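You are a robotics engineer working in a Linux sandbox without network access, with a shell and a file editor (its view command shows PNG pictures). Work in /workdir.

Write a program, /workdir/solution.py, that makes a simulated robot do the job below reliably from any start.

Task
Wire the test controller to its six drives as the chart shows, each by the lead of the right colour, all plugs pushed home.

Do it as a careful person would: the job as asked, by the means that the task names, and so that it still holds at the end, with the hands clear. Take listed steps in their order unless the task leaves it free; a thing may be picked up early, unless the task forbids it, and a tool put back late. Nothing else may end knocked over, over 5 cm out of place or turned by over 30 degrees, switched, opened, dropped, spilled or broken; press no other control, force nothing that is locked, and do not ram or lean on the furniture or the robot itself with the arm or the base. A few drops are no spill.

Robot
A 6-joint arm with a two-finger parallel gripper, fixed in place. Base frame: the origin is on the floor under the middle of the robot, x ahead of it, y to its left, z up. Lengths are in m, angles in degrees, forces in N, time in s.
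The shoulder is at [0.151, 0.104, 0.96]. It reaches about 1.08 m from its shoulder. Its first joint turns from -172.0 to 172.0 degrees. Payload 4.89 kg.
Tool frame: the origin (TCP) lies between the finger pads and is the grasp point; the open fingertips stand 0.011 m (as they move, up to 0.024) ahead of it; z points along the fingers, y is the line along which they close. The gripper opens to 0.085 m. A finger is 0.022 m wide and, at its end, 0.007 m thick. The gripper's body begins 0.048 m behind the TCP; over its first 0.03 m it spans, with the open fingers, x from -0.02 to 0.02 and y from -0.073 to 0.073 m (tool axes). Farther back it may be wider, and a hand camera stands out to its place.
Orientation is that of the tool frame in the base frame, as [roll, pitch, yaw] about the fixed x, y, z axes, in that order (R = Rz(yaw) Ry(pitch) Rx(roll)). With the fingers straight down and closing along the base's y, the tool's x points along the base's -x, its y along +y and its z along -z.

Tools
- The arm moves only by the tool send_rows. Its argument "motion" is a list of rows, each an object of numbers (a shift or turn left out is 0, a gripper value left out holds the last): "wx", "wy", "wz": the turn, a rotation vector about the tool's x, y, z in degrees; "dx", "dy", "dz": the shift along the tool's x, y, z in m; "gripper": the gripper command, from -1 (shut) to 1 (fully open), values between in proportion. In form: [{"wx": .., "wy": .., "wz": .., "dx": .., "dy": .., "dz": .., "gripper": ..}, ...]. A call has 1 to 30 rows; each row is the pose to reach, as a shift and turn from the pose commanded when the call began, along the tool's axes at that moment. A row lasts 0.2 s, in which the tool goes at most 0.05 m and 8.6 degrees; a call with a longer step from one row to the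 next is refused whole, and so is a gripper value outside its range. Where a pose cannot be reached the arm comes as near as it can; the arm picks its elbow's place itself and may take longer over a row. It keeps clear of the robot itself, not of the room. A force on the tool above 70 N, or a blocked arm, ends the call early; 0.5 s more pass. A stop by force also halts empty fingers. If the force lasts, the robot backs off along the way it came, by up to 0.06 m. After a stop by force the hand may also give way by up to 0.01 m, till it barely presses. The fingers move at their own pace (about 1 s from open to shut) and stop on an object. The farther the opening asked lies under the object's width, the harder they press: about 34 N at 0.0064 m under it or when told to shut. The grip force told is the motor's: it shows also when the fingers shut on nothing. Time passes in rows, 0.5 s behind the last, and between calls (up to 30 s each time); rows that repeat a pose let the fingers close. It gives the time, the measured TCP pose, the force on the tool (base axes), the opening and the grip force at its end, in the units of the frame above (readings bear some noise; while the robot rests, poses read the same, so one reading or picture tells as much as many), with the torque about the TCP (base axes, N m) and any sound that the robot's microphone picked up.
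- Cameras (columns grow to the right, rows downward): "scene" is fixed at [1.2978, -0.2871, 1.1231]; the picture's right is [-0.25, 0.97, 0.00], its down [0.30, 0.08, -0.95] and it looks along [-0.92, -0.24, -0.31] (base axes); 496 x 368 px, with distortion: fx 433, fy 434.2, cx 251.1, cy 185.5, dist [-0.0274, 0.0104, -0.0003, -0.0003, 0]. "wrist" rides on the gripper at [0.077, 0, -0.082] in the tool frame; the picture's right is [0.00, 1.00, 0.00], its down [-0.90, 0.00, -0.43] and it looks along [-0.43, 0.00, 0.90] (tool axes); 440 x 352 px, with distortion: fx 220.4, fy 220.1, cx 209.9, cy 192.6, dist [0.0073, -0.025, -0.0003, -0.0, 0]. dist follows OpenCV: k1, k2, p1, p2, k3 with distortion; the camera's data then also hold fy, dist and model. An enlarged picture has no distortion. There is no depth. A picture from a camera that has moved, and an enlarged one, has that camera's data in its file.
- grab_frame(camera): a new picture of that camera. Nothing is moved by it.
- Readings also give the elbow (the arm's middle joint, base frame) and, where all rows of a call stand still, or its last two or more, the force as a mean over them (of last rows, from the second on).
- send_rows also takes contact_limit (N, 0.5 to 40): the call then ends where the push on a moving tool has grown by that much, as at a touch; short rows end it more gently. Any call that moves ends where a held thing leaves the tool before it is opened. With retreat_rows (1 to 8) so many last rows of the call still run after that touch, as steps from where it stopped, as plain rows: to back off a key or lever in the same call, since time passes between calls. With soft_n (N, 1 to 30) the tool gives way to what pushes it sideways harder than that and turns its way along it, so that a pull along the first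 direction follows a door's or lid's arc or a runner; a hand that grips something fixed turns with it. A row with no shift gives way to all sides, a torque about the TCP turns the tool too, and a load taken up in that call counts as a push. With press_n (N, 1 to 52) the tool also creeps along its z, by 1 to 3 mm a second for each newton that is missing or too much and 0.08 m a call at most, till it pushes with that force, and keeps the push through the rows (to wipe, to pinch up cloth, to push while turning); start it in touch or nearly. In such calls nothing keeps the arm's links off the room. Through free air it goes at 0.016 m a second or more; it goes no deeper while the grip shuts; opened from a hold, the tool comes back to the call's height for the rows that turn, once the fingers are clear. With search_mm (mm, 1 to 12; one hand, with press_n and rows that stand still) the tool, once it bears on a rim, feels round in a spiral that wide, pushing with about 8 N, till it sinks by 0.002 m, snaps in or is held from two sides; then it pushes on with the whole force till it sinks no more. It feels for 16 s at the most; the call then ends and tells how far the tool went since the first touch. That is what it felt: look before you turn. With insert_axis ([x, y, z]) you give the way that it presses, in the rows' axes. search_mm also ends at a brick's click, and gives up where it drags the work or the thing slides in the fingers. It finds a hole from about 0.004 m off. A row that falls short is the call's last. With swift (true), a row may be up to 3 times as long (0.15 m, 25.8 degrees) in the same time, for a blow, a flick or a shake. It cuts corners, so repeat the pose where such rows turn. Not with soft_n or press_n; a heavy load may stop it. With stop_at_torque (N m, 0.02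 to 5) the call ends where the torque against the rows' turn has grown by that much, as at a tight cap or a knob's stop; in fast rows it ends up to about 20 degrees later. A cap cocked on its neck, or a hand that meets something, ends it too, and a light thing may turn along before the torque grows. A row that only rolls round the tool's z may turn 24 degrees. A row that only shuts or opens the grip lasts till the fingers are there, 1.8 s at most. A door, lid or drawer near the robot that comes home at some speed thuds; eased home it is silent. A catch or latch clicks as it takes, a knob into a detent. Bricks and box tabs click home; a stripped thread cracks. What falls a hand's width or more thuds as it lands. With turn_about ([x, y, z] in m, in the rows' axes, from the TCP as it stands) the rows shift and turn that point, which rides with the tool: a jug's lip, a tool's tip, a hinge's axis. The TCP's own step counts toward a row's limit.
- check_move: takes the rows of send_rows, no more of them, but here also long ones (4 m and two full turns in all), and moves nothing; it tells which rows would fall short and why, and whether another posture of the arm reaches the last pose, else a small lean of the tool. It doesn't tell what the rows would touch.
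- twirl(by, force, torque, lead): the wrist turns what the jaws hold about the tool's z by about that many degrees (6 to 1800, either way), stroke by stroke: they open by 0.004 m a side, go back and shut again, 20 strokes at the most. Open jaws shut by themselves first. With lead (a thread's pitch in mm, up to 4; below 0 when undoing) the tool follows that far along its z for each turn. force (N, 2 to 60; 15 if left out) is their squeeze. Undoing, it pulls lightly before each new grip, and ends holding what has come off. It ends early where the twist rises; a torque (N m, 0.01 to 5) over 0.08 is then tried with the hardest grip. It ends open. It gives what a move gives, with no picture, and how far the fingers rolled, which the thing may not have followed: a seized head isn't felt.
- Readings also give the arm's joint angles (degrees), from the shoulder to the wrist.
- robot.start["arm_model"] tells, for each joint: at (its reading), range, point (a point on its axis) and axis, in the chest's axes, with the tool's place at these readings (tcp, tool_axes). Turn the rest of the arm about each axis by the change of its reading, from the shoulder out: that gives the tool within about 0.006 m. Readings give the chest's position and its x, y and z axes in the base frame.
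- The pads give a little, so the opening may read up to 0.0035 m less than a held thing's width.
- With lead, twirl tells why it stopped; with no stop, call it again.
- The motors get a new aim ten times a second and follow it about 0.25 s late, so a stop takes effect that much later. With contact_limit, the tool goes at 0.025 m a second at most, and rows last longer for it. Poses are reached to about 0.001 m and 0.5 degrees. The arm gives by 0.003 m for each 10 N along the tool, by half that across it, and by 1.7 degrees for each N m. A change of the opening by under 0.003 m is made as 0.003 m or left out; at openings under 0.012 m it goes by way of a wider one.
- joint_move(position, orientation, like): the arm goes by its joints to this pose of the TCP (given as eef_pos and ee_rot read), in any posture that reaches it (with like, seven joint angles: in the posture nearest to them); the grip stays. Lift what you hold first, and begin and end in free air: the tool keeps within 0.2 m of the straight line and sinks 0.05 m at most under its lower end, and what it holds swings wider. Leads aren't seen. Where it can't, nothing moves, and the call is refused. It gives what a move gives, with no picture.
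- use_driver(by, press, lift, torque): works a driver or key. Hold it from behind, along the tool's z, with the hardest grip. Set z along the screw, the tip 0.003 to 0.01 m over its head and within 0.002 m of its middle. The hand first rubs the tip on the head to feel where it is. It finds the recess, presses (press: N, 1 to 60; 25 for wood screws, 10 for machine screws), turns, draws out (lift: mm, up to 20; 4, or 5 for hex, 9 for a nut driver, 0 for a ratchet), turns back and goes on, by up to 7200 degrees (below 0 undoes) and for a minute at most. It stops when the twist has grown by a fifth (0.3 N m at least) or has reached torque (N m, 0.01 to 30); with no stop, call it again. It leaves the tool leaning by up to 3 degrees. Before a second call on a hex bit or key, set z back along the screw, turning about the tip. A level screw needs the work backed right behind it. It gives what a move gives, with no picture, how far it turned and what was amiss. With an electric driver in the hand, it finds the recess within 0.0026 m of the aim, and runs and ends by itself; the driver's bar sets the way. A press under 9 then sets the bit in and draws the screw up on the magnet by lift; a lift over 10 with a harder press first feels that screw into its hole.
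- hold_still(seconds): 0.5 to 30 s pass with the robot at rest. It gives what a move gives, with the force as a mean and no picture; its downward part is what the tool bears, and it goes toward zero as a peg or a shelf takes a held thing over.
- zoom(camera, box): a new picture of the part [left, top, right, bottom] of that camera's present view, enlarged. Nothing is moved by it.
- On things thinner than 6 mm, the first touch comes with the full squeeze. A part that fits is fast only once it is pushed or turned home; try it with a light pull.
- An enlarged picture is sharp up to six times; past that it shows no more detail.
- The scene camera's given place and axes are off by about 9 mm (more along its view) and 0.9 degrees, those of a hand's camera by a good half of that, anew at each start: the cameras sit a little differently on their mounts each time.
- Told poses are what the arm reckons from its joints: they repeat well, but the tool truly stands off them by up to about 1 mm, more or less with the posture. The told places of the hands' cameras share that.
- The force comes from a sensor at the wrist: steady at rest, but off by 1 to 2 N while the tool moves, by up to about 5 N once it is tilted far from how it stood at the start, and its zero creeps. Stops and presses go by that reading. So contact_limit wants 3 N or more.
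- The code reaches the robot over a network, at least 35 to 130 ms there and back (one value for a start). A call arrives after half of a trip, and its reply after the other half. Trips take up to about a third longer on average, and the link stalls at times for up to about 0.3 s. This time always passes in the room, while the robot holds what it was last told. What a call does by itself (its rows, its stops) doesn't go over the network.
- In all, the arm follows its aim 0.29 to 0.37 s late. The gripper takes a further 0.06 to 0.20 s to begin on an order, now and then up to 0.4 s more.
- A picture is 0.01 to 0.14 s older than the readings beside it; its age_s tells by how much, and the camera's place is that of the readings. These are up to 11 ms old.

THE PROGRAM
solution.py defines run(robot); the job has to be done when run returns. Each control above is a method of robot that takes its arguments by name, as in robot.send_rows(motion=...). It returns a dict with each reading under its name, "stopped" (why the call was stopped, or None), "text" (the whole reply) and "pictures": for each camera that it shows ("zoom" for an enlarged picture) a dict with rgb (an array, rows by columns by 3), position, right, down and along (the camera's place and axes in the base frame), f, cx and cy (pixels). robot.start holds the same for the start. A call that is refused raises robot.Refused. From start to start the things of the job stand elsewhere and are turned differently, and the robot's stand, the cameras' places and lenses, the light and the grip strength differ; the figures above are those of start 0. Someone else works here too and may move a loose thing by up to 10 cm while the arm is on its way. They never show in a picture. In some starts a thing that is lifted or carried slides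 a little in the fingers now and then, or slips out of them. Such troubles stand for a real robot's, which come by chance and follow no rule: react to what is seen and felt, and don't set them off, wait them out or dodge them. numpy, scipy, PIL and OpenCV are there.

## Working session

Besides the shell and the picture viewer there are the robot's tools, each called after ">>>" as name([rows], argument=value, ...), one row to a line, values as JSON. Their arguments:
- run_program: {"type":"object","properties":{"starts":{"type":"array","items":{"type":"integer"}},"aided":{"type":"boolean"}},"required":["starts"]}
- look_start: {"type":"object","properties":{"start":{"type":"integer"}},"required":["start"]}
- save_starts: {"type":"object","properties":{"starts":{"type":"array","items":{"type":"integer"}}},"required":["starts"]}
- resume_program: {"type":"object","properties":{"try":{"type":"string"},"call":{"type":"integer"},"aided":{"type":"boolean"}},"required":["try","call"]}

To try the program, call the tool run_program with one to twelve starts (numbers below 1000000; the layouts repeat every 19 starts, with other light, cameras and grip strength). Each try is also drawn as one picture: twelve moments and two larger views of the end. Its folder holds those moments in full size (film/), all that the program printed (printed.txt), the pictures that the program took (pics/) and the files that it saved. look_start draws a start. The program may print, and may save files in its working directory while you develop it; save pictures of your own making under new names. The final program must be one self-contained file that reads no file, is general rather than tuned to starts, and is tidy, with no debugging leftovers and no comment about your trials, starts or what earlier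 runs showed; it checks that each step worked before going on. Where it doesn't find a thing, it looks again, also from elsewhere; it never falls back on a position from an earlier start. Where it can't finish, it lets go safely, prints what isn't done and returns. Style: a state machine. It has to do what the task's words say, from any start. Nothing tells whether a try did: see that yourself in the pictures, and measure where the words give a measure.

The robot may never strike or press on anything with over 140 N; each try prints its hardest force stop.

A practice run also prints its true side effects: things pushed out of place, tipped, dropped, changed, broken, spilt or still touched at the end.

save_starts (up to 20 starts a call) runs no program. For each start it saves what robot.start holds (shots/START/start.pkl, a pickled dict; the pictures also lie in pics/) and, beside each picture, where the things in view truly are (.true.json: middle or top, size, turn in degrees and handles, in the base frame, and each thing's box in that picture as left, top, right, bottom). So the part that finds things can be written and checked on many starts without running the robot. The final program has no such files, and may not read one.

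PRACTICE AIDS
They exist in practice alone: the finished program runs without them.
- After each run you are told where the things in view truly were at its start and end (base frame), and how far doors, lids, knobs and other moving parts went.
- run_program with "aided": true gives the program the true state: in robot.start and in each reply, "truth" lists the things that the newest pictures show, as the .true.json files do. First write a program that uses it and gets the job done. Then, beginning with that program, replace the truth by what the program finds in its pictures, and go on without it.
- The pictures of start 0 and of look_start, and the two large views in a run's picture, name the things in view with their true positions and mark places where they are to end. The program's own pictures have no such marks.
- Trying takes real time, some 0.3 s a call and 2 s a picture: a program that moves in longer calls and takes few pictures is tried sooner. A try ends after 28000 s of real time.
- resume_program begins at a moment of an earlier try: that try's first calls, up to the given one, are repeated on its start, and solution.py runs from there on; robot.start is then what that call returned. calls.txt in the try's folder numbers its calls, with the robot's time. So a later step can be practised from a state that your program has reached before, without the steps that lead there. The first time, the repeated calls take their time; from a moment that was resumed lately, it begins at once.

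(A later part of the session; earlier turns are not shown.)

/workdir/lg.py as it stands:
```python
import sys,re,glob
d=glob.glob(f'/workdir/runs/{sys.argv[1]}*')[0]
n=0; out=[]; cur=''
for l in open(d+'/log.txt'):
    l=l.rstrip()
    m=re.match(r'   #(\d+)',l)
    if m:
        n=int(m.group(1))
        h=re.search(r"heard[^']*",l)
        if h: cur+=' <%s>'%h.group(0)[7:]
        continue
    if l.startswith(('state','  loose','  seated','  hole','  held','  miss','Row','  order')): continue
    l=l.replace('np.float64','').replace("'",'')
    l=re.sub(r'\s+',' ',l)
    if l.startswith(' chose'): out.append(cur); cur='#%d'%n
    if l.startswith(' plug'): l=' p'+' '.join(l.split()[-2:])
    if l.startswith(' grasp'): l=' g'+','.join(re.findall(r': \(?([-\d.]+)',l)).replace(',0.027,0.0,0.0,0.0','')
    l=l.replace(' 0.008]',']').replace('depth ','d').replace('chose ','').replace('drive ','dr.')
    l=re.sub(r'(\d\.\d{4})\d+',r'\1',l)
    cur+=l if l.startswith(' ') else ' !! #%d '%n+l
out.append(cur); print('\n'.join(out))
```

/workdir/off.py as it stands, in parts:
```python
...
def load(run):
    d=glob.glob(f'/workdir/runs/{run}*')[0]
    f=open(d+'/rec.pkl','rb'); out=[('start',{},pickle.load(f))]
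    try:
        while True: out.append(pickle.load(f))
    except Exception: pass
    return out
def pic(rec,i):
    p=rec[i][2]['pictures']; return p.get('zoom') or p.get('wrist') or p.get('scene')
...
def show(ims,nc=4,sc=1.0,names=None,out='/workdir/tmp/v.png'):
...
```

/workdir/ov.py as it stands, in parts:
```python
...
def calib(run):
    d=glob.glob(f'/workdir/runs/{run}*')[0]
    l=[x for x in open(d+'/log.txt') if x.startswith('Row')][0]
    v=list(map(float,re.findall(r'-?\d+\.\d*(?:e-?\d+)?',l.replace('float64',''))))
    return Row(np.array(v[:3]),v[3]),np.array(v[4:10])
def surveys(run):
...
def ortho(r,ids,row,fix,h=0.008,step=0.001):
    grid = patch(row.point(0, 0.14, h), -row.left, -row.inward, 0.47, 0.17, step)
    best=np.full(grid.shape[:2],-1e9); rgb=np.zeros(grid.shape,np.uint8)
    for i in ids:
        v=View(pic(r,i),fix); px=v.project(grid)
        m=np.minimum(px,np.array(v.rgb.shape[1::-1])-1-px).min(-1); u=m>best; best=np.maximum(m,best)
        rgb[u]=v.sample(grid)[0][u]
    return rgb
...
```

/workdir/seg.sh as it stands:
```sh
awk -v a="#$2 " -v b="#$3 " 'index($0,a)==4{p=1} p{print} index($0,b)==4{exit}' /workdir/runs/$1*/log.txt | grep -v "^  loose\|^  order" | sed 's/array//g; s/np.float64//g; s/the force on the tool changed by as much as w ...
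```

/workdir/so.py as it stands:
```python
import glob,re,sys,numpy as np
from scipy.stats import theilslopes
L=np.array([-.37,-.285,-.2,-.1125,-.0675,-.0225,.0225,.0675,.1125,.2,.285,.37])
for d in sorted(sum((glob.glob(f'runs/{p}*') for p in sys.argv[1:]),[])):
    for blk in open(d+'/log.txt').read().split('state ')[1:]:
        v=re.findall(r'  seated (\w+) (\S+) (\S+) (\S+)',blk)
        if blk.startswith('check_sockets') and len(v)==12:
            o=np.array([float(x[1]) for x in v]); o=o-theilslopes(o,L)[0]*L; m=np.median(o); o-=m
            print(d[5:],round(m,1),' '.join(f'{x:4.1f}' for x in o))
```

>>> run_program(starts=[501,609,612,614,618,619,620,624,625,613])

```text
start 501: the program ran to its end; ended at 585 s after 316 calls; force stops 0; side effects: none; picture: runs/021_start501/film.png
truly, at the start (base frame, m): red lead middle [0.229, 0.652, 0.742]; red plug middle [0.343, 0.647, 0.748], turned -105.0 degrees; red plug middle [0.33, 0.599, 0.748], turned -103.0 degrees; green lead middle [0.292, 0.336, 0.743]; green plug middle [0.399, 0.374, 0.748], turned -83.0 degrees; green plug middle [0.405, 0.323, 0.748], turned -83.0 degrees; yellow lead middle [0.34, 0.557, 0.743]; yellow plug middle [0.45, 0.586, 0.748], turned -89.0 degrees; yellow plug middle [0.451, 0.534, 0.748], turned -89.0 degrees; orange lead middle [0.267, 0.193, 0.743]; orange plug middle [0.364, 0.253, 0.748], turned -71.0 degrees; orange plug middle [0.38, 0.204, 0.748], turned -71.0 degrees; purple lead middle [0.343, 0.879, 0.743]; purple plug middle [0.455, 0.899, 0.748], turned -93.0 degrees; purple plug middle [0.452, 0.847, 0.748], turned -93.0 degrees; white lead middle [0.314, 0.476, 0.743]
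truly, at the end (base frame, m): red lead middle [0.42, 0.77, 0.76]; red plug middle [0.505, 0.9, 0.776], turned -90.0 degrees; red plug middle [0.505, 0.642, 0.776], turned -90.0 degrees; green lead middle [0.423, 0.683, 0.758]; yellow lead middle [0.427, 0.596, 0.757]; orange lead middle [0.425, 0.465, 0.76]; orange plug middle [0.505, 0.597, 0.776], turned -90.0 degrees; orange plug middle [0.505, 0.33, 0.776], turned -91.0 degrees; purple lead middle [0.422, 0.376, 0.762]; purple plug middle [0.505, 0.245, 0.776], turned -90.0 degrees; white plug middle [0.505, 0.16, 0.776], turned -90.0 degrees
real 917 s; filled 12 home 12 picks 13 troubles 0 t 584.9

start 609: the program ran to its end; ended at 628 s after 329 calls; force stops 0; side effects: none; picture: runs/021_start609/film.png
truly, at the start (base frame, m): red lead middle [0.595, -0.468, 0.743]; red plug middle [0.572, -0.583, 0.748], turned 143.0 degrees; red plug middle [0.53, -0.552, 0.748], turned 144.0 degrees; green lead middle [0.113, -0.485, 0.745]; green plug middle [0.19, -0.571, 0.748], turned -152.0 degrees; green plug middle [0.142, -0.593, 0.748], turned -151.0 degrees; yellow lead middle [0.424, -0.491, 0.743]; yellow plug middle [0.467, -0.595, 0.748], turned -171.0 degrees; yellow plug middle [0.416, -0.604, 0.748], turned -171.0 degrees; orange lead middle [0.039, -0.441, 0.744]; orange plug middle [0.087, -0.543, 0.748], turned -170.0 degrees; orange plug middle [0.038, -0.555, 0.748], turned -168.0 degrees; purple lead middle [0.668, -0.404, 0.743]; purple plug middle [0.683, -0.516, 0.748], turned 174.0 degrees; purple plug middle [0.631, -0.511, 0.748], turned 174.0 degrees; white lead middle [0.344, -0.457, 0.743]
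truly, at the end (base frame, m): red lead middle [0.618, -0.57, 0.76]; red plug middle [0.75, -0.655, 0.776], turned 180.0 degrees; red plug middle [0.493, -0.655, 0.776], turned 180.0 degrees; green lead middle [0.533, -0.573, 0.758]; green plug middle [0.665, -0.655, 0.776], turned -180.0 degrees; green plug middle [0.403, -0.655, 0.776], turned 180.0 degrees; yellow lead middle [0.446, -0.576, 0.757]; yellow plug middle [0.58, -0.655, 0.776], turned 180.0 degrees; yellow plug middle [0.313, -0.655, 0.776], turned 179.0 degrees; orange lead middle [0.314, -0.574, 0.762]; orange plug middle [0.448, -0.655, 0.776], turned 180.0 degrees; orange plug middle [0.18, -0.655, 0.776], turned 180.0 degrees; purple lead middle [0.227, -0.574, 0.758]; purple plug middle [0.357, -0.655, 0.776], turned -180.0 degrees; purple plug middle [0.095, -0.655, 0.776], turned 180.0 degrees; white lead middle [0.137, -0.571, 0.758]
real 1039 s; filled 12 home 12 picks 14 troubles 0 t 628.1

start 612: the program ran to its end; ended at 639 s after 343 calls; force stops 0; side effects: none; picture: runs/021_start612/film.png
truly, at the start (base frame, m): red lead middle [0.499, -0.342, 0.743]; red plug middle [0.569, -0.432, 0.748], turned -155.0 degrees; red plug middle [0.522, -0.454, 0.748], turned -155.0 degrees; green lead middle [0.225, -0.365, 0.745]; green plug middle [0.226, -0.479, 0.748], turned 169.0 degrees; green plug middle [0.176, -0.468, 0.748], turned 168.0 degrees; yellow lead middle [0.404, -0.407, 0.743]; yellow plug middle [0.443, -0.513, 0.748], turned -173.0 degrees; yellow plug middle [0.392, -0.52, 0.748], turned -173.0 degrees; orange lead middle [0.028, -0.358, 0.743]; orange plug middle [0.116, -0.43, 0.748], turned -143.0 degrees; orange plug middle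 [0.074, -0.461, 0.748], turned -143.0 degrees; purple lead middle [0.605, -0.404, 0.743]; purple plug middle [0.684, -0.486, 0.748], turned -150.0 degrees; purple plug middle [0.639, -0.512, 0.748], turned -150.0 degrees; white lead middle [0.291, -0.35, 0.745]
truly, at the end (base frame, m): red lead middle [0.621, -0.471, 0.757]; red plug middle [0.75, -0.555, 0.776], turned -180.0 degrees; red plug middle [0.493, -0.555, 0.776], turned 180.0 degrees; green lead middle [0.534, -0.493, 0.773]; green plug middle [0.403, -0.555, 0.776], turned -179.0 degrees; green plug middle [0.665, -0.555, 0.776], turned 0.0 degrees; yellow lead middle [0.445, -0.476, 0.759]; yellow plug middle [0.58, -0.555, 0.776], turned -180.0 degrees; yellow plug middle [0.313, -0.555, 0.776], turned 180.0 degrees; orange lead middle [0.314, -0.474, 0.762]; orange plug middle [0.447, -0.555, 0.776], turned -179.0 degrees; orange plug middle [0.18, -0.555, 0.776], turned 180.0 degrees; purple lead middle [0.227, -0.474, 0.758]; purple plug middle [0.357, -0.555, 0.776], turned -180.0 degrees; purple plug middle [0.095, -0.555, 0.776], turned 180.0 degrees; white lead middle [0.136, -0.471, 0.758]
real 1022 s; filled 12 home 12 picks 14 troubles 0 t 639.3

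start 614: the program ran to its end; ended at 828 s after 447 calls; force stops 0; side effects: none; picture: runs/021_start614/film.png
truly, at the start (base frame, m): red lead middle [0.469, -0.317, 0.743]; red plug middle [0.525, -0.417, 0.748], turned -164.0 degrees; red plug middle [0.475, -0.431, 0.748], turned -164.0 degrees; green lead middle [0.142, -0.349, 0.743]; green plug middle [0.178, -0.457, 0.748], turned -175.0 degrees; green plug middle [0.126, -0.462, 0.748], turned -175.0 degrees; yellow lead middle [0.351, -0.391, 0.743]; yellow plug middle [0.385, -0.5, 0.748], turned -176.0 degrees; yellow plug middle [0.333, -0.503, 0.748], turned -176.0 degrees; orange lead middle [0.01, -0.309, 0.743]; orange plug middle [0.057, -0.412, 0.748], turned -169.0 degrees; orange plug middle [0.006, -0.422, 0.748], turned -169.0 degrees; purple lead middle [0.662, -0.395, 0.743]; purple plug middle [0.652, -0.508, 0.748], turned 161.0 degrees; purple plug middle [0.603, -0.491, 0.748], turned 161.0 degrees; white lead middle [0.224, -0.399, 0.743]
truly, at the end (base frame, m): red lead middle [0.571, -0.471, 0.757]; red plug middle [0.7, -0.555, 0.776], turned -180.0 degrees; red plug middle [0.443, -0.555, 0.776], turned 179.0 degrees; green lead middle [0.483, -0.472, 0.759]; green plug middle [0.615, -0.555, 0.776], turned -180.0 degrees; green plug middle [0.353, -0.555, 0.776], turned -180.0 degrees; yellow lead middle [0.389, -0.476, 0.756]; yellow plug middle [0.529, -0.554, 0.776], turned -177.0 degrees; yellow plug middle [0.263, -0.555, 0.775], turned 179.0 degrees; orange lead middle [0.264, -0.473, 0.762]; orange plug middle [0.397, -0.555, 0.776], turned -179.0 degrees; orange plug middle [0.13, -0.555, 0.776], turned 179.0 degrees; purple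 lead middle [0.168, -0.481, 0.766]; purple plug middle [0.307, -0.555, 0.776], turned -180.0 degrees; purple plug middle [0.045, -0.555, 0.776], turned 180.0 degrees; white lead middle [0.087, -0.472, 0.758]
real 1304 s; filled 12 home 12 picks 16 troubles 1 t 827.6

start 618: the program ran to its end; ended at 611 s after 329 calls; force stops 0; side effects: none; picture: runs/021_start618/film.png
truly, at the start (base frame, m): red lead middle [0.521, -0.433, 0.743]; red plug middle [0.56, -0.54, 0.748], turned -173.0 degrees; red plug middle [0.508, -0.546, 0.748], turned -173.0 degrees; green lead middle [0.144, -0.456, 0.743]; green plug middle [0.172, -0.566, 0.748], turned -179.0 degrees; green plug middle [0.12, -0.567, 0.748], turned -179.0 degrees; yellow lead middle [0.419, -0.468, 0.743]; yellow plug middle [0.406, -0.58, 0.748], turned 160.0 degrees; yellow plug middle [0.357, -0.563, 0.748], turned 160.0 degrees; orange lead middle [0.08, -0.404, 0.743]; orange plug middle [0.078, -0.517, 0.748], turned 166.0 degrees; orange plug middle [0.028, -0.504, 0.748], turned 166.0 degrees; purple lead middle [0.647, -0.453, 0.743]; purple plug middle [0.653, -0.567, 0.748], turned 170.0 degrees; purple plug middle [0.602, -0.557, 0.748], turned 170.0 degrees; white lead middle [0.231, -0.501, 0.743]
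truly, at the end (base frame, m): red lead middle [0.572, -0.571, 0.758]; red plug middle [0.7, -0.655, 0.776], turned 180.0 degrees; red plug middle [0.443, -0.655, 0.776], turned 180.0 degrees; green lead middle [0.485, -0.572, 0.76]; green plug middle [0.615, -0.655, 0.776], turned -180.0 degrees; green plug middle [0.353, -0.655, 0.776], turned 179.0 degrees; yellow lead middle [0.397, -0.576, 0.758]; yellow plug middle [0.53, -0.655, 0.776], turned -180.0 degrees; yellow plug middle [0.263, -0.655, 0.776], turned 180.0 degrees; orange lead middle [0.264, -0.574, 0.763]; orange plug middle [0.398, -0.655, 0.776], turned -180.0 degrees; orange plug middle [0.13, -0.655, 0.776], turned 180.0 degrees; purple lead middle [0.176, -0.573, 0.76]; purple plug middle [0.307, -0.654, 0.777], turned -179.0 degrees; purple plug middle [0.045, -0.655, 0.776], turned 180.0 degrees; white lead middle [0.087, -0.571, 0.759]
real 917 s; filled 12 home 12 picks 14 troubles 0 t 611.2

start 619: the program ran to its end; ended at 707 s after 398 calls; force stops 0; side effects: none; picture: runs/021_start619/film.png
truly, at the start (base frame, m): red lead middle [0.496, -0.462, 0.743]; red plug middle [0.544, -0.566, 0.748], turned -164.0 degrees; red plug middle [0.503, -0.572, 0.748], turned -163.0 degrees; green lead middle [0.14, -0.398, 0.745]; green plug middle [0.137, -0.519, 0.748], turned 167.0 degrees; green plug middle [0.092, -0.491, 0.748], turned 172.0 degrees; yellow lead middle [0.415, -0.417, 0.743]; yellow plug middle [0.43, -0.529, 0.748], turned 174.0 degrees; yellow plug middle [0.379, -0.524, 0.748], turned 174.0 degrees; orange lead middle [0.071, -0.394, 0.744]; orange plug middle [0.041, -0.493, 0.748], turned 146.0 degrees; orange plug middle [-0.009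, -0.485, 0.748], turned 149.0 degrees; purple lead middle [0.605, -0.44, 0.743]; purple plug middle [0.684, -0.518, 0.748], turned -146.0 degrees; purple plug middle [0.643, -0.548, 0.748], turned -151.0 degrees; white lead middle [0.248, -0.393, 0.743]
truly, at the end (base frame, m): red lead middle [0.572, -0.52, 0.758]; red plug middle [0.7, -0.605, 0.776], turned -180.0 degrees; red plug middle [0.443, -0.605, 0.776], turned 180.0 degrees; green lead middle [0.484, -0.522, 0.76]; green plug middle [0.615, -0.605, 0.776], turned -180.0 degrees; green plug middle [0.352, -0.605, 0.776], turned 180.0 degrees; yellow lead middle [0.397, -0.526, 0.757]; yellow plug middle [0.53, -0.605, 0.776], turned -180.0 degrees; yellow plug middle [0.263, -0.605, 0.776], turned 180.0 degrees; orange lead middle [0.264, -0.524, 0.762]; orange plug middle [0.398, -0.605, 0.776], turned 180.0 degrees; orange plug middle [0.13, -0.605, 0.776], turned 180.0 degrees; purple lead middle [0.176, -0.523, 0.76]; purple plug middle [0.307, -0.605, 0.776], turned -180.0 degrees; purple plug middle [0.045, -0.605, 0.776], turned 179.0 degrees; white lead middle [0.093, -0.521, 0.758]
real 1162 s; filled 12 home 12 picks 16 troubles 0 t 706.6

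start 620: the program ran to its end; ended at 712 s after 373 calls; force stops 0; side effects: none; picture: runs/021_start620/film.png
truly, at the start (base frame, m): red lead middle [0.555, -0.37, 0.743]; red plug middle [0.612, -0.468, 0.748], turned -163.0 degrees; red plug middle [0.562, -0.484, 0.748], turned -163.0 degrees; green lead middle [0.202, -0.357, 0.745]; green plug middle [0.278, -0.441, 0.748], turned -150.0 degrees; green plug middle [0.234, -0.466, 0.748], turned -152.0 degrees; yellow lead middle [0.476, -0.365, 0.743]; yellow plug middle [0.496, -0.477, 0.748], turned 177.0 degrees; yellow plug middle [0.444, -0.474, 0.748], turned 177.0 degrees; orange lead middle [0.146, -0.386, 0.745]; orange plug middle [0.112, -0.496, 0.748], turned 149.0 degrees; orange plug middle [0.069, -0.468, 0.748], turned 149.0 degrees; purple lead middle [0.751, -0.38, 0.743]; purple plug middle [0.799, -0.483, 0.748], turned -168.0 degrees; purple plug middle [0.748, -0.493, 0.748], turned -168.0 degrees; white lead middle [0.332, -0.348, 0.743]
truly, at the end (base frame, m): red lead middle [0.672, -0.471, 0.758]; red plug middle [0.8, -0.555, 0.776], turned -180.0 degrees; red plug middle [0.543, -0.555, 0.776], turned 180.0 degrees; green lead middle [0.583, -0.473, 0.758]; green plug middle [0.715, -0.555, 0.776], turned -180.0 degrees; green plug middle [0.453, -0.555, 0.776], turned -180.0 degrees; yellow lead middle [0.497, -0.476, 0.757]; yellow plug middle [0.363, -0.555, 0.776], turned 180.0 degrees; orange lead middle [0.364, -0.475, 0.763]; orange plug middle [0.23, -0.555, 0.776], turned 0.0 degrees; orange plug middle [0.497, -0.555, 0.776], turned 0.0 degrees; purple lead middle [0.277, -0.473, 0.76]; purple plug middle [0.408, -0.555, 0.776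], turned 180.0 degrees; purple plug middle [0.145, -0.554, 0.776], turned 179.0 degrees; white lead middle [0.188, -0.472, 0.757]; white plug middle [0.317, -0.555, 0.776], turned -180.0 degrees
real 1168 s; filled 12 home 12 picks 17 troubles 2 t 711.6

start 624: the program ran to its end; ended at 671 s after 337 calls; force stops 0; side effects: none; picture: runs/021_start624/film.png
truly, at the start (base frame, m): red lead middle [0.567, -0.493, 0.743]; red plug middle [0.601, -0.601, 0.748], turned -175.0 degrees; red plug middle [0.549, -0.605, 0.748], turned -175.0 degrees; green lead middle [0.233, -0.502, 0.743]; green plug middle [0.227, -0.615, 0.748], turned 164.0 degrees; green plug middle [0.177, -0.601, 0.748], turned 164.0 degrees; yellow lead middle [0.429, -0.495, 0.745]; yellow plug middle [0.474, -0.597, 0.748], turned -169.0 degrees; yellow plug middle [0.424, -0.61, 0.748], turned -170.0 degrees; orange lead middle [0.021, -0.498, 0.743]; orange plug middle [0.07, -0.601, 0.748], turned -168.0 degrees; orange plug middle [0.019, -0.611, 0.748], turned -168.0 degrees; purple lead middle [0.792, -0.509, 0.743]; purple plug middle [0.769, -0.62, 0.748], turned 154.0 degrees; purple plug middle [0.722, -0.598, 0.748], turned 155.0 degrees; white lead middle [0.385, -0.482, 0.745]
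truly, at the end (base frame, m): red lead middle [0.623, -0.571, 0.758]; red plug middle [0.75, -0.655, 0.776], turned -180.0 degrees; red plug middle [0.493, -0.655, 0.776], turned 179.0 degrees; green lead middle [0.533, -0.573, 0.759]; green plug middle [0.665, -0.655, 0.776], turned 180.0 degrees; green plug middle [0.403, -0.655, 0.776], turned 180.0 degrees; yellow lead middle [0.445, -0.576, 0.763]; yellow plug middle [0.313, -0.655, 0.776], turned 0.0 degrees; yellow plug middle [0.58, -0.655, 0.776], turned 0.0 degrees; orange lead middle [0.316, -0.574, 0.763]; orange plug middle [0.448, -0.655, 0.776], turned -180.0 degrees; orange plug middle [0.18, -0.655, 0.776], turned 179.0 degrees; purple lead middle [0.225, -0.574, 0.759]; purple plug middle [0.357, -0.655, 0.776], turned -178.0 degrees; purple plug middle [0.095, -0.655, 0.776], turned 180.0 degrees; white lead middle [0.137, -0.572, 0.757]
real 1003 s; filled 12 home 12 picks 14 troubles 0 t 670.7

start 625: the program ran to its end; ended at 644 s after 348 calls; force stops 0; side effects: none; picture: runs/021_start625/film.png
truly, at the start (base frame, m): red lead middle [0.516, -0.34, 0.743]; red plug middle [0.576, -0.437, 0.748], turned -161.0 degrees; red plug middle [0.527, -0.453, 0.748], turned -161.0 degrees; green lead middle [0.174, -0.38, 0.746]; green plug middle [0.238, -0.476, 0.748], turned -158.0 degrees; green plug middle [0.194, -0.489, 0.748], turned -157.0 degrees; yellow lead middle [0.369, -0.362, 0.743]; yellow plug middle [0.435, -0.457, 0.748], turned -156.0 degrees; yellow plug middle [0.39, -0.471, 0.748], turned -157.0 degrees; orange lead middle [0.091, -0.354, 0.746]; orange plug middle [0.063, -0.461, 0.748], turned 152.0 degrees; orange plug middle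 [0.014, -0.44, 0.748], turned 153.0 degrees; purple lead middle [0.604, -0.369, 0.743]; purple plug middle [0.675, -0.458, 0.748], turned -155.0 degrees; purple plug middle [0.627, -0.48, 0.748], turned -155.0 degrees; white lead middle [0.327, -0.404, 0.749]
truly, at the end (base frame, m): red lead middle [0.62, -0.471, 0.758]; red plug middle [0.75, -0.555, 0.776], turned -180.0 degrees; red plug middle [0.493, -0.555, 0.776], turned 180.0 degrees; green lead middle [0.528, -0.472, 0.764]; green plug middle [0.665, -0.555, 0.776], turned -179.0 degrees; green plug middle [0.403, -0.554, 0.776], turned 179.0 degrees; yellow lead middle [0.448, -0.475, 0.762]; yellow plug middle [0.58, -0.555, 0.776], turned -180.0 degrees; yellow plug middle [0.313, -0.555, 0.776], turned 179.0 degrees; orange lead middle [0.316, -0.474, 0.765]; orange plug middle [0.18, -0.555, 0.776], turned 0.0 degrees; orange plug middle [0.448, -0.555, 0.776], turned 0.0 degrees; purple lead middle [0.226, -0.474, 0.757]; purple plug middle [0.357, -0.555, 0.776], turned -180.0 degrees; purple plug middle [0.095, -0.555, 0.776], turned 180.0 degrees; white lead middle [0.142, -0.473, 0.759]
real 1027 s; filled 12 home 12 picks 15 troubles 0 t 644.1

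start 613: the program ran to its end; ended at 671 s after 346 calls; force stops 0; side effects: none; picture: runs/021_start613/film.png
truly, at the start (base frame, m): red lead middle [0.356, 0.669, 0.743]; red plug middle [0.469, 0.676, 0.748], turned -100.0 degrees; red plug middle [0.461, 0.625, 0.748], turned -100.0 degrees; green lead middle [0.309, 0.245, 0.743]; green plug middle [0.401, 0.312, 0.748], turned -67.0 degrees; green plug middle [0.421, 0.264, 0.748], turned -67.0 degrees; yellow lead middle [0.335, 0.542, 0.743]; yellow plug middle [0.447, 0.556, 0.748], turned -96.0 degrees; yellow plug middle [0.441, 0.504, 0.748], turned -96.0 degrees; orange lead middle [0.352, 0.155, 0.743]; orange plug middle [0.461, 0.188, 0.748], turned -87.0 degrees; orange plug middle [0.464, 0.136, 0.748], turned -87.0 degrees; purple lead middle [0.348, 0.824, 0.743]; purple plug middle [0.459, 0.849, 0.748], turned -91.0 degrees; purple plug middle [0.458, 0.797, 0.748], turned -91.0 degrees; white lead middle [0.329, 0.412, 0.743]
truly, at the end (base frame, m): red lead middle [0.421, 0.721, 0.757]; red plug middle [0.505, 0.85, 0.776], turned -90.0 degrees; red plug middle [0.505, 0.593, 0.776], turned -90.0 degrees; green lead middle [0.423, 0.634, 0.759]; green plug middle [0.505, 0.765, 0.776], turned -90.0 degrees; green plug middle [0.505, 0.503, 0.776], turned -90.0 degrees; yellow lead middle [0.425, 0.546, 0.759]; yellow plug middle [0.505, 0.68, 0.776], turned -90.0 degrees; yellow plug middle [0.505, 0.413, 0.776], turned -90.0 degrees; orange lead middle [0.425, 0.414, 0.762]; orange plug middle [0.505, 0.548, 0.776], turned -90.0 degrees; orange plug middle [0.505, 0.28, 0.776], turned -90.0 degrees; purple lead middle [0.424, 0.326, 0.758];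 purple plug middle [0.505, 0.457, 0.776], turned -90.0 degrees; purple plug middle [0.505, 0.195, 0.776], turned -90.0 degrees; white lead middle [0.422, 0.238, 0.757]
real 1049 s; filled 12 home 12 picks 15 troubles 0 t 671.2
```

```bash
cd /workdir; for s in 501 609 612 614 618 619 620 624 625 613; do echo "== $s"; python3 lg.py 021_start$s | grep "!!\|drag\|caught\|trapped\|standing\|backed\|pop\|anew\|hooked\|unclear\|dangling\|searched" | cut -c1-330; done; python3 so.py 021
```

```text
== 501
#99 green [0.19 0.145] -> dr.C p0.83 0.99 g0.0 p0.89 0.95 d0.0027 searched, d0.0084 d0.0084 d0.0091 backed out d0.0087 <snap> d0.0128 curl -1.0
#276 red [0.326 0.204] -> dr.A p0.86 0.9 g0.0 p0.9 0.91 d0.0078 <snap> d0.0126 !! #316 filled 12 home 12 picks 13 troubles 0 t 584.9
== 609
#289 orange [0.084 0.151] -> B p0.87 0.98 g0.122 p0.9 0.95 d0.0077 <snap> d0.012 !! #329 filled 12 home 12 picks 14 troubles 0 t 628.1
== 612
#76 white [-0.143 0.194] -> F p0.58 0.98 g0.42 p0.88 0.95 touch -0.0014 d0.0003 searched, d0.0072 d0.0074 <snap> d0.0127 curl -1.0
#122 purple [-0.211 0.18] -> dr.D p0.83 0.97 g3.324,0.027,-0.04,-0.008,0.0 p0.89 0.94 touch -0.0037 d-0.0026 <snap> searched, d0.0098 d0.0099 curl 1.0
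#302 green [0.154 0.189] -> C p0.82 0.98 g0.0 p0.89 0.96 touch 0.0 d0.0076 <snap> d0.0117 !! #343 filled 12 home 12 picks 14 troubles 0 t 639.3
== 614
#201 white [-0.18 0.188] -> F p0.65 0.96 g0.839,0.027,0.008,0.0,0.0 p0.81 0.79 d0.0014 <snap> searched, d0.0141 d0.0141 curl -1.0
#289 purple [-0.055 0.17] -> D p0.86 0.98 g0.0 p0.86 0.9 slid [ 4.4 0.2 -4.7] 12 slid [ 3.8 0.2 -3.6] 11 d0.0018 searched, d0.002 d0.0146 d0.0153 backed out unclear hold 0.47 False !! #310 line_up: the plug sits badly in the fingers aside [-0.04 0.21] trapped purple
#318 purple anew from the dr.for port D to the dr.for port D [-0.01 0.21] 0.9583 p0.79 0.98 g0.25 p0.73 0.75 <pop> slid [ 0. -0. 0.9] 7 slid [-0.1 -0.1 1. ] 7 d0.0083 <snap> d0.0123
#381 yellow standing out at port E [ 0.6 -0.5 0. -0. 0. -0.1 0. -0. 1.2 0.6 -0. -0. ] p0.85 0.99 g0.0 p0.71 0.79
#413 red standing out at port A [ 0.9 -0.3 0.2 -0. 0. -0.2 -0. 0. 0.5 0.4 -0. -0.1] p0.78 0.99 g0.0 p0.67 0.83 !! #447 filled 12 home 12 picks 16 troubles 1 t 827.6
== 618
#58 white [-0.171 0.207] -> F p0.52 0.98 g0.298,0.027,-0.004,-0.004,0.0 p0.56 0.56 touch -0.0031 d0.0023 <snap> searched, d0.0126 d0.0127 curl -1.0
#289 orange [0.022 0.177] -> B p0.82 1.0 g0.0 p0.84 0.94 d0.0087 <snap> d0.0133 !! #329 filled 12 home 12 picks 14 troubles 0 t 611.2
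== 619
#285 orange [-0.289 0.13] -> B [-0.2 0.21] p0.88 0.98 g0.802,0.022,-0.008,-0.004,0.0 p0.9 0.9 touch 0.0009 unclear hold 0.54 False aside [-0.23 0.13] curl 1.0
#364 white standing out at the dr.for port F [-0. 0.1 0.1 0. -0.1 -0.1 0.1 -0.4 -0. 0. -0. 0.9] p0.75 0.99 g0.75 p0.69 0.73 !! #398 filled 12 home 12 picks 16 troubles 0 t 706.6
== 620
#72 white [-0.151 0.186] -> F p0.77 0.99 g0.188 p0.78 0.76 d0.0016 <snap> searched, d0.0131 d0.0133
#194 orange [-0.094 0.179] -> B [-0.21 0.2] !! #196 inspect: the plug doesnt lie flat and free curl 1.0
#285 orange [-0.241 0.172] -> dr.B [0.07 0.21] p0.85 0.76 g2.662,0.022,0.036,0.0,0.0 p0.91 0.94 touch -0.0023 !! #302 line_up: the plug sits badly in the fingers aside [-0.2 0.07] curl -0.63
#333 orange [-0.132 0.213] -> dr.B p0.88 1.0 g0.0 p0.88 0.91 d0.0101 <snap> d0.0142 !! #373 filled 12 home 12 picks 17 troubles 2 t 711.6
== 624
#75 white [-0.149 0.153] -> F p0.57 1.0 g2.054,0.022,-0.024,-0.008,0.0 p0.57 0.47 d-0.0014 <snap> searched, d0.0105 d0.0106 curl 1.0
#296 orange [-0.159 0.181] -> dr.B p0.91 1.0 g0.0 p0.93 0.97 touch 0.0005 d0.0084 <snap> d0.0127 !! #337 filled 12 home 12 picks 14 troubles 0 t 670.7
== 625
#308 orange [0.061 0.17] -> B p0.88 1.0 g0.0 p0.71 0.96 d0.0071 <snap> d0.0114 !! #348 filled 12 home 12 picks 15 troubles 0 t 644.1
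== 613
#306 orange [0.02 0.184] -> B p0.79 1.0 g0.0 p0.84 0.89 d0.0083 <snap> d0.0124 !! #346 filled 12 home 12 picks 15 troubles 0 t 671.2
021_start501 -0.9 -0.0  0.1  0.1  0.4 -0.1 -0.1  0.2 -0.1 -0.0 -0.0  0.0  0.0
021_start609 -0.7  0.5 -0.0 -0.2 -0.3  0.3 -0.0 -0.1  0.4  0.1  0.5  0.0 -0.2
021_start612 -0.6 -0.0 -0.1  0.0  0.1  0.1 -0.0 -0.0  0.4  0.0  0.0 -0.0 -0.4
021_start613 -0.8  0.2  0.2 -0.2 -0.0 -0.0 -0.0 -0.1  0.1 -0.0  0.0  0.0  0.1
021_start614 -0.7 -0.0  0.0 -0.0 -0.1  1.2 -0.0  0.0  0.0  0.7  0.6 -0.0 -0.6
021_start614 -0.6 -0.1  0.0 -0.0  0.0  0.5 -0.1 -0.0  0.1  0.9  0.4 -0.2 -0.3
021_start614 -0.6 -0.3 -0.2  0.1  0.1  0.3 -0.1 -0.1  0.1  0.1  0.3 -0.3 -0.5
021_start618 -0.8  0.0 -0.2 -0.0  0.0  0.3  0.7 -0.1  0.1 -0.0  0.1 -0.1 -0.0
021_start619 -0.5  0.9 -0.5  0.0 -0.1 -0.0  0.0 -0.1  0.1 -0.1  0.0 -0.2  0.1
021_start619 -0.6  0.3 -0.1  0.0  0.1 -0.3 -0.1 -0.4  0.2  0.0 -0.0 -0.1  0.4
021_start620 -0.9 -0.2  0.2 -0.3  0.1 -0.1  0.0  0.0  0.2 -0.0 -0.1  0.0 -0.0
021_start624 -0.6 -0.1 -0.1 -0.1 -0.1  0.3  0.1  0.0  0.1  0.0  0.2 -0.0 -0.2
021_start625 -0.5 -0.2 -0.0  0.0  0.2  0.0  0.1  0.6 -0.2 -0.1 -0.1  0.2 -0.2
```

```bash
cd /workdir; cat > endv.py <<'EOF'
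from ov import *
ims=[];names=[]
for d in sorted(glob.glob(f'runs/{sys.argv[1]}*')):
    run=d[5:]; r=load(run); row,fix=calib(run); S=surveys(run)
    ims.append(ortho(r,S[-1][:2],row,fix,0.02)[:260]); names.append(run)
show(ims,2,0.8,names)
EOF
python3 endv.py 021
```

```text
(no output)
```

View /workdir/tmp/v.png

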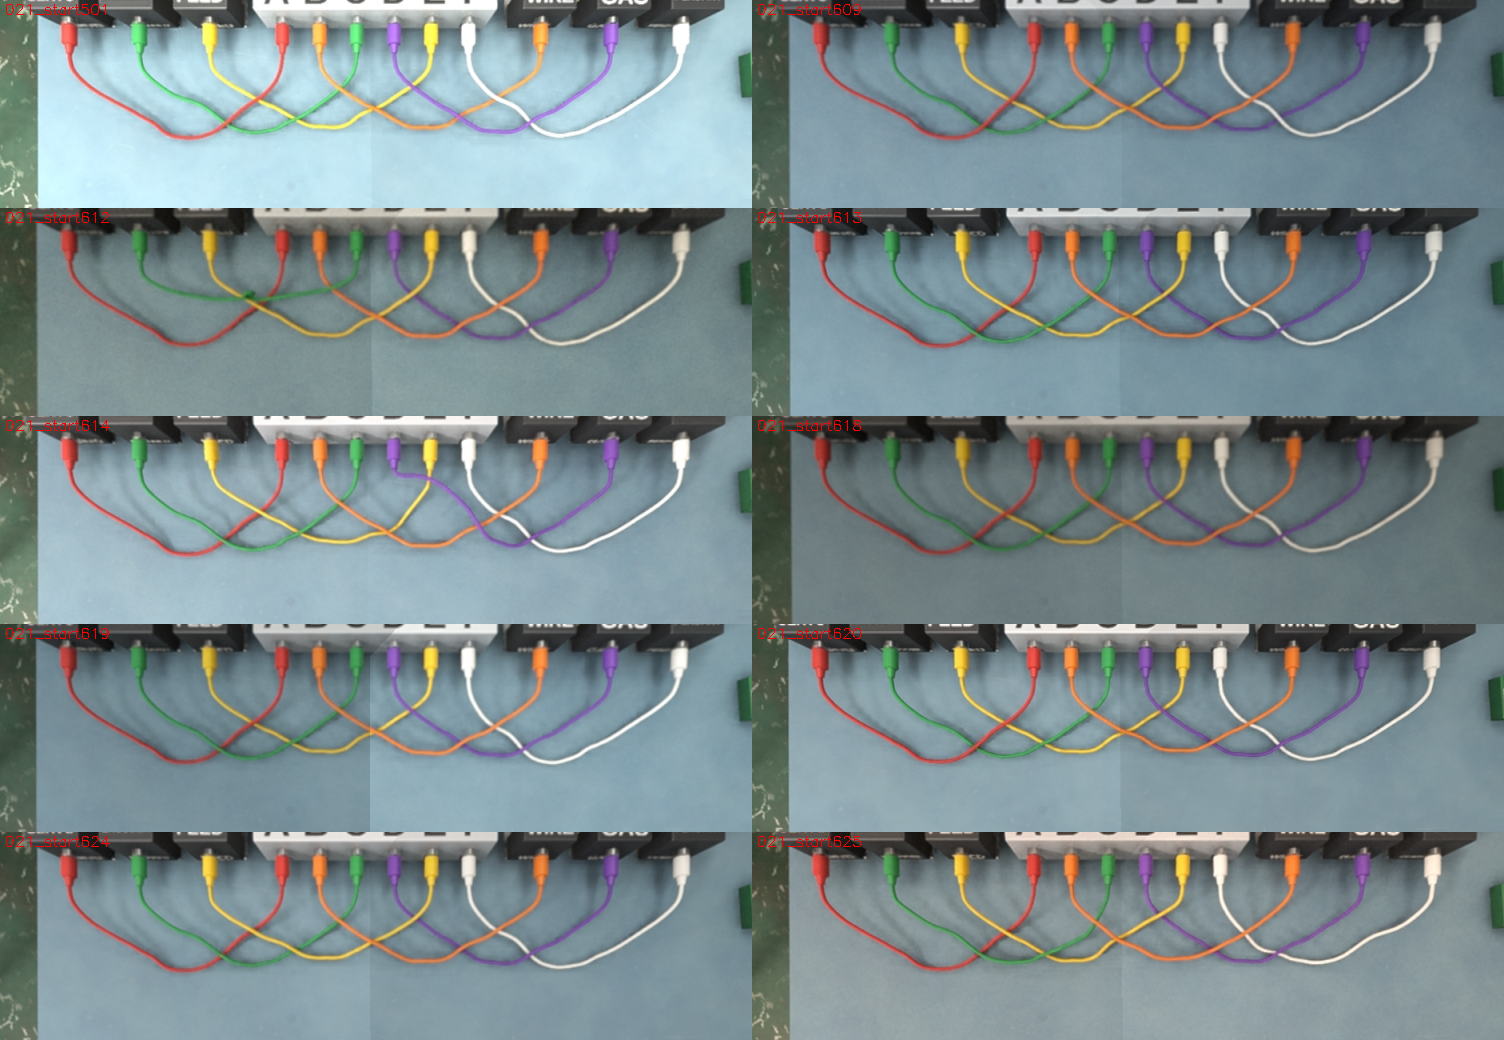

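```bash
cd /workdir; for b in 018 019 020 021; do echo "$b: $(cat runs/${b}_*/log.txt | grep -c '  searched') of $(cat runs/${b}_*/log.txt | grep -c 'state enter')"; done; for d in runs/019* runs/020*; do python3 lg.py ${d#runs/} | grep searched | cut -c1-220 | sed "s#^#${d#runs/} #"; done; bash seg.sh 021_start620 78 92 250
```

```text
018: 8 of 102
019: 5 of 99
020: 5 of 128
021: 8 of 123
019_start401 #153 purple [-0.246 0.185] -> dr.D p0.61 0.99 g0.128,0.027,0.004,0.0,0.0 p0.77 0.72 d0.0027 searched, d0.0077 d0.0076 <snap> d0.0183 curl -1.0
019_start401 #197 yellow [0.132 0.109] -> E [0.21 0.2] p0.88 0.98 g0.0 p0.89 0.95 d0.0028 <snap> searched, d0.0124 d0.0125
019_start402 #286 orange [-0.161 0.072] -> B [-0.21 0.2] p0.91 0.83 g1.83,0.022,0.016,0.0,0.0 p0.93 0.91 d-0.0 <snap> searched, d0.0105 d0.0106
019_start403 #311 green [-0.121 0.191] -> dr.C [0. 0.2] p0.78 0.96 g0.939,0.022,0.012,0.0,0.0 p0.77 0.81 d0.0001 <snap> searched, d0.0119 d0.0119
019_start412 #237 purple [0.343 0.261] -> D [-0.28 0.21] p0.89 0.87 g1.975,0.022,0.02,0.0,0.0 p0.81 0.92 d-0.0009 <snap> searched, d0.0109 d0.0109
020_start506 #256 purple [-0.032 0.185] -> D p0.85 0.97 g0.0 p0.87 0.94 slid [ 4.2 -0. -3.6] 12 slid [ 3.7 -0. -2.8] 10 d0.0021 searched, d0.0022 d0.0169 d0.0171 backed out unclear hold 0.44 False !! #276 line_up: the plug sits badly
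020_start509 #237 purple [-0.291 0.237] -> dr.D p0.86 0.99 g0.0 p0.8 0.93 d0.0011 <snap> searched, d0.0114 d0.0115 curl -1.0
020_start511 #34 white [-0.035 0.07] -> dr.F [-0.11 0.21] p0.87 0.99 g1.001,0.022,0.02,0.0,0.0 p0.87 0.91 touch -0.0031 d0.0021 <snap> searched, d0.0139 d0.0139
020_start511 #111 yellow [0.262 0.024] -> dr.E [-0.09 0.19] p0.9 0.99 g0.232 p0.93 0.95 d0.0017 <snap> searched, d0.0123 d0.0122
020_start511 #320 green [0.171 0.284] -> C p0.89 1.0 g0.25 p0.86 0.93 d0.0027 <snap> searched, d0.0132 d0.0131 !! #362 filled 12 home 12 picks 15 troubles 1 t 715.0
   #78 t=141.8 send n=9 {'contact_limit': 4} p=[0.2835, -0.3823, 0.77] r=[179.9, 0.1, -177.3] F=[-0.2, 0.3, 0.5] gap=0.0264  
   #79 t=143.1 send n=1  p=[0.2835, -0.3823, 0.77] r=[179.9, 0.2, -177.3] F=[-0.08, 0.23, 0.76] gap=0.0157  
   #80 zoom
  held (([0.0003, 0.0003, 0.0147]), ([-1.    ,  0.    ,  0.0098])) 0.85 was (([0.0003, 0.0003, 0.0147]), ([-1.    ,  0.    ,  0.0098])) seen [0.0009 0.0003 0.0127] [-0.9993  0.0023 -0.037 ]
state carry
   #81 t=151.3 send n=19 {'contact_limit': 7} p=[0.3174, -0.4805, 0.85] r=[-179.9, 0.5, 90.3] F=[-0.4, 0.1, -0.1] gap=0.0159  
state lower
   #82 t=152.8 send n=4  p=[0.3167, -0.5201, 0.8506] r=[179.8, 0.8, 89.8] F=[-0.5, 0.5, -0.7] gap=0.0157  
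   #83 t=155.9 send n=6 {'contact_limit': 4.5} p=[0.3166, -0.5203, 0.7915] r=[-179.9, 0.5, 89.8] F=[-0.1, 0.2, 0.6] gap=0.0157  
state line_up
   #84 zoom
  held (([0.0003, 0.0003, 0.0147]), ([-1.    ,  0.    ,  0.0098])) 0.8 was (([0.0003, 0.0003, 0.0147]), ([-1.    ,  0.    ,  0.0098])) seen [0.0004 0.0003 0.013 ] [-0.9995  0.0056 -0.0315]
  hole None
state enter
   #85 t=158.3 send n=4  p=[0.3182, -0.5347, 0.7922] r=[179.8, 0.7, 89.9] F=[-0.2, 0.7, -0.7] gap=0.0157  
  miss [-0.0012 -0.0026 -0.001 ]
   #86 t=160.1 send n=13 {'contact_limit': 12} p=[0.3177, -0.5389, 0.7914] r=[179.9, 0.6, 89.9] F=[-0.5, 1.1, -0.2] gap=0.0157 row 6: LIMIT 
  depth 0.0016
   #87 t=166.1 send n=3 {'press_n': 20, 'search_mm': 4} p=[0.3174, -0.5515, 0.7911] r=[-179.7, -3.2, 89.9] F=[-0.36, 9.35, 1.1] gap=0.0157 row 3: it sank and bears again, or is held from two sides;  ['the tool went since the first touch: [-0.0005, -0
  searched, depth 0.0131
state push_home
   #88 t=167.8 send n=11 {'contact_limit': 18} p=[0.3174, -0.5517, 0.7908] r=[-179.7, -3.4, 89.9] F=[0.3, 2.3, -0.1] gap=0.0157 row 6: LIMIT 
  depth 0.0133
state let_go
   #89 t=169.1 send n=1  p=[0.3174, -0.5517, 0.7909] r=[-179.7, -3.5, 90.0] F=[0.38, 0.86, 0.4] gap=0.0261  
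   #90 t=172.7 send n=7 {'contact_limit': 6} p=[0.3173, -0.5561, 0.8607] r=[-179.7, -3.5, 89.9] F=[-0.3, 0.3, 0.0] gap=0.0261  
state survey
   #91 t=175.4 send n=10  p=[0.4299, -0.4433, 1.1699] r=[-179.9, -6.6, 89.9] F=[-0.1, 0.2, 0.2] gap=0.0261  
   #92 zoom
```

```bash
cd /workdir; bash seg.sh 021_start614 296 311 260 | grep -v "^state"; cat > hv.py <<'EOF'
from ov import *
ims=[];names=[]
for a in sys.argv[1:]:
    run,ids=a.split(':'); r=load(run)
    for i in map(int,ids.split(',')): ims.append(pic(r,i)['rgb'][::-1,::-1]); names.append(f'{run} {i}')
show(ims,3,1.1,names)
EOF
grep -n "zoom" runs/020_start506/log.txt | awk '{print $2}' | tr '\n' ' ' | grep -o "#26[0-9]\|#27[0-9]" | tr '\n' ' '
```

```text
   #296 t=580.9 send n=1  p=[0.2749, -0.4002, 0.7642] r=[-179.8, 0.2, 166.0] F=[-0.08, 1.98, 3.47] gap=0.0157  
   #297 zoom
  held (([-0.    , -0.0002,  0.0167]), ([-1.    ,  0.    ,  0.0035])) 0.97 was (([-0.    , -0.0002,  0.0167]), ([-1.    , -0.    ,  0.0035])) seen [ 0.0011 -0.0002  0.0154] [-0.9999  0.0042  0.0097]
   #298 t=588.8 send n=16 {'contact_limit': 7} p=[0.3073, -0.4806, 0.8498] r=[179.8, 0.2, 90.4] F=[-0.9, 1.0, -0.5] gap=0.0157  
   #299 t=590.2 send n=4  p=[0.3088, -0.521, 0.851] r=[179.8, 0.2, 89.9] F=[-0.7, 1.3, -0.2] gap=0.0157  
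   #300 t=593.3 send n=6 {'contact_limit': 4.5} p=[0.3073, -0.521, 0.7929] r=[-179.7, 0.0, 89.9] F=[-0.7, 1.0, 0.2] gap=0.0157  
   #301 zoom
  held (([ 0.0044, -0.0002,  0.012 ]), ([-0.9769, -0.    ,  0.2135])) 0.74 was (([-0.    , -0.0002,  0.0167]), ([-1.    ,  0.    ,  0.0035])) seen [ 0.0055 -0.0001  0.0107] [-0.9756 -0.0002  0.2194]
  slid [ 4.4  0.2 -4.7] 12
  hole None
   #302 t=595.4 send n=3  p=[0.307, -0.5217, 0.7881] r=[-179.9, 12.4, 90.0] F=[-0.5, 1.2, 1.1] gap=0.0157  
   #303 zoom
  held (([ 0.0038, -0.0002,  0.0131]), ([-0.9807, -0.    ,  0.1957])) 0.75 was (([ 0.0044, -0.0002,  0.012 ]), ([-0.9769, -0.    ,  0.2135])) seen [ 0.0049 -0.0001  0.0118] [-0.9795 -0.0006  0.2016]
  slid [ 3.8  0.2 -3.6] 11
  hole None
   #304 t=597.7 send n=3  p=[0.3056, -0.5346, 0.7894] r=[179.9, 11.2, 89.9] F=[-0.6, 1.6, 0.6] gap=0.0157  
  miss [ 0.0026 -0.0045 -0.0003]
   #305 t=599.6 send n=14 {'contact_limit': 12} p=[0.3063, -0.5409, 0.7889] r=[179.9, 11.2, 89.9] F=[-0.5, 1.5, 0.7] gap=0.0157 row 7: LIMIT 
  depth 0.0018
   #306 t=617.0 send n=3 {'press_n': 20, 'search_mm': 4} p=[0.3053, -0.5411, 0.7895] r=[179.0, 11.1, 90.2] F=[-0.21, 8.79, 0.7] gap=0.0157  ['the tool went since the first touch: [-0.001, 0.0, 0.0008]']
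  searched, depth 0.002
   #307 t=620.3 send n=11 {'contact_limit': 18} p=[0.3046, -0.554, 0.7872] r=[179.6, 9.8, 90.2] F=[-0.6, 2.4, 3.1] gap=0.0157 row 11: the force on the tool changed by as much as was ask 
  depth 0.0146
   #308 t=622.3 send n=11 {'contact_limit': 28} p=[0.3048, -0.5548, 0.7866] r=[179.9, 9.2, 90.2] F=[-0.4, 4.9, 2.7] gap=0.0157 row 7: LIMIT 
  depth 0.0153
   #309 t=625.0 send n=10  p=[0.3046, -0.5238, 0.7863] r=[179.5, 10.4, 90.1] F=[0.0, -0.5, 2.9] gap=0.0157  
  backed out
   #310 zoom
  unclear hold 0.47 False
line_up: the plug sits badly in the fingers
   #311 t=627.3 send n=4  p=[0.3046, -0.5037, 0.7862] r=[179.5, 10.5, 90.1] F=[-0.5, -1.0, 2.5] gap=0.0157  
#260 #264 #267 #269 #276 
```

```bash
cd /workdir; python3 hv.py 021_start614:297,301,303,310 020_start506:264,267,269,276 021_start620:299,302
```

```text
Traceback (most recent call last):
  File "/workdir/hv.py", line 5, in <module>
    for i in map(int,ids.split(',')): ims.append(pic(r,i)['rgb'][::-1,::-1]); names.append(f'{run} {i}')
                                                 ~~~~~~~~^^^^^^^
TypeError: 'NoneType' object is not subscriptable
```

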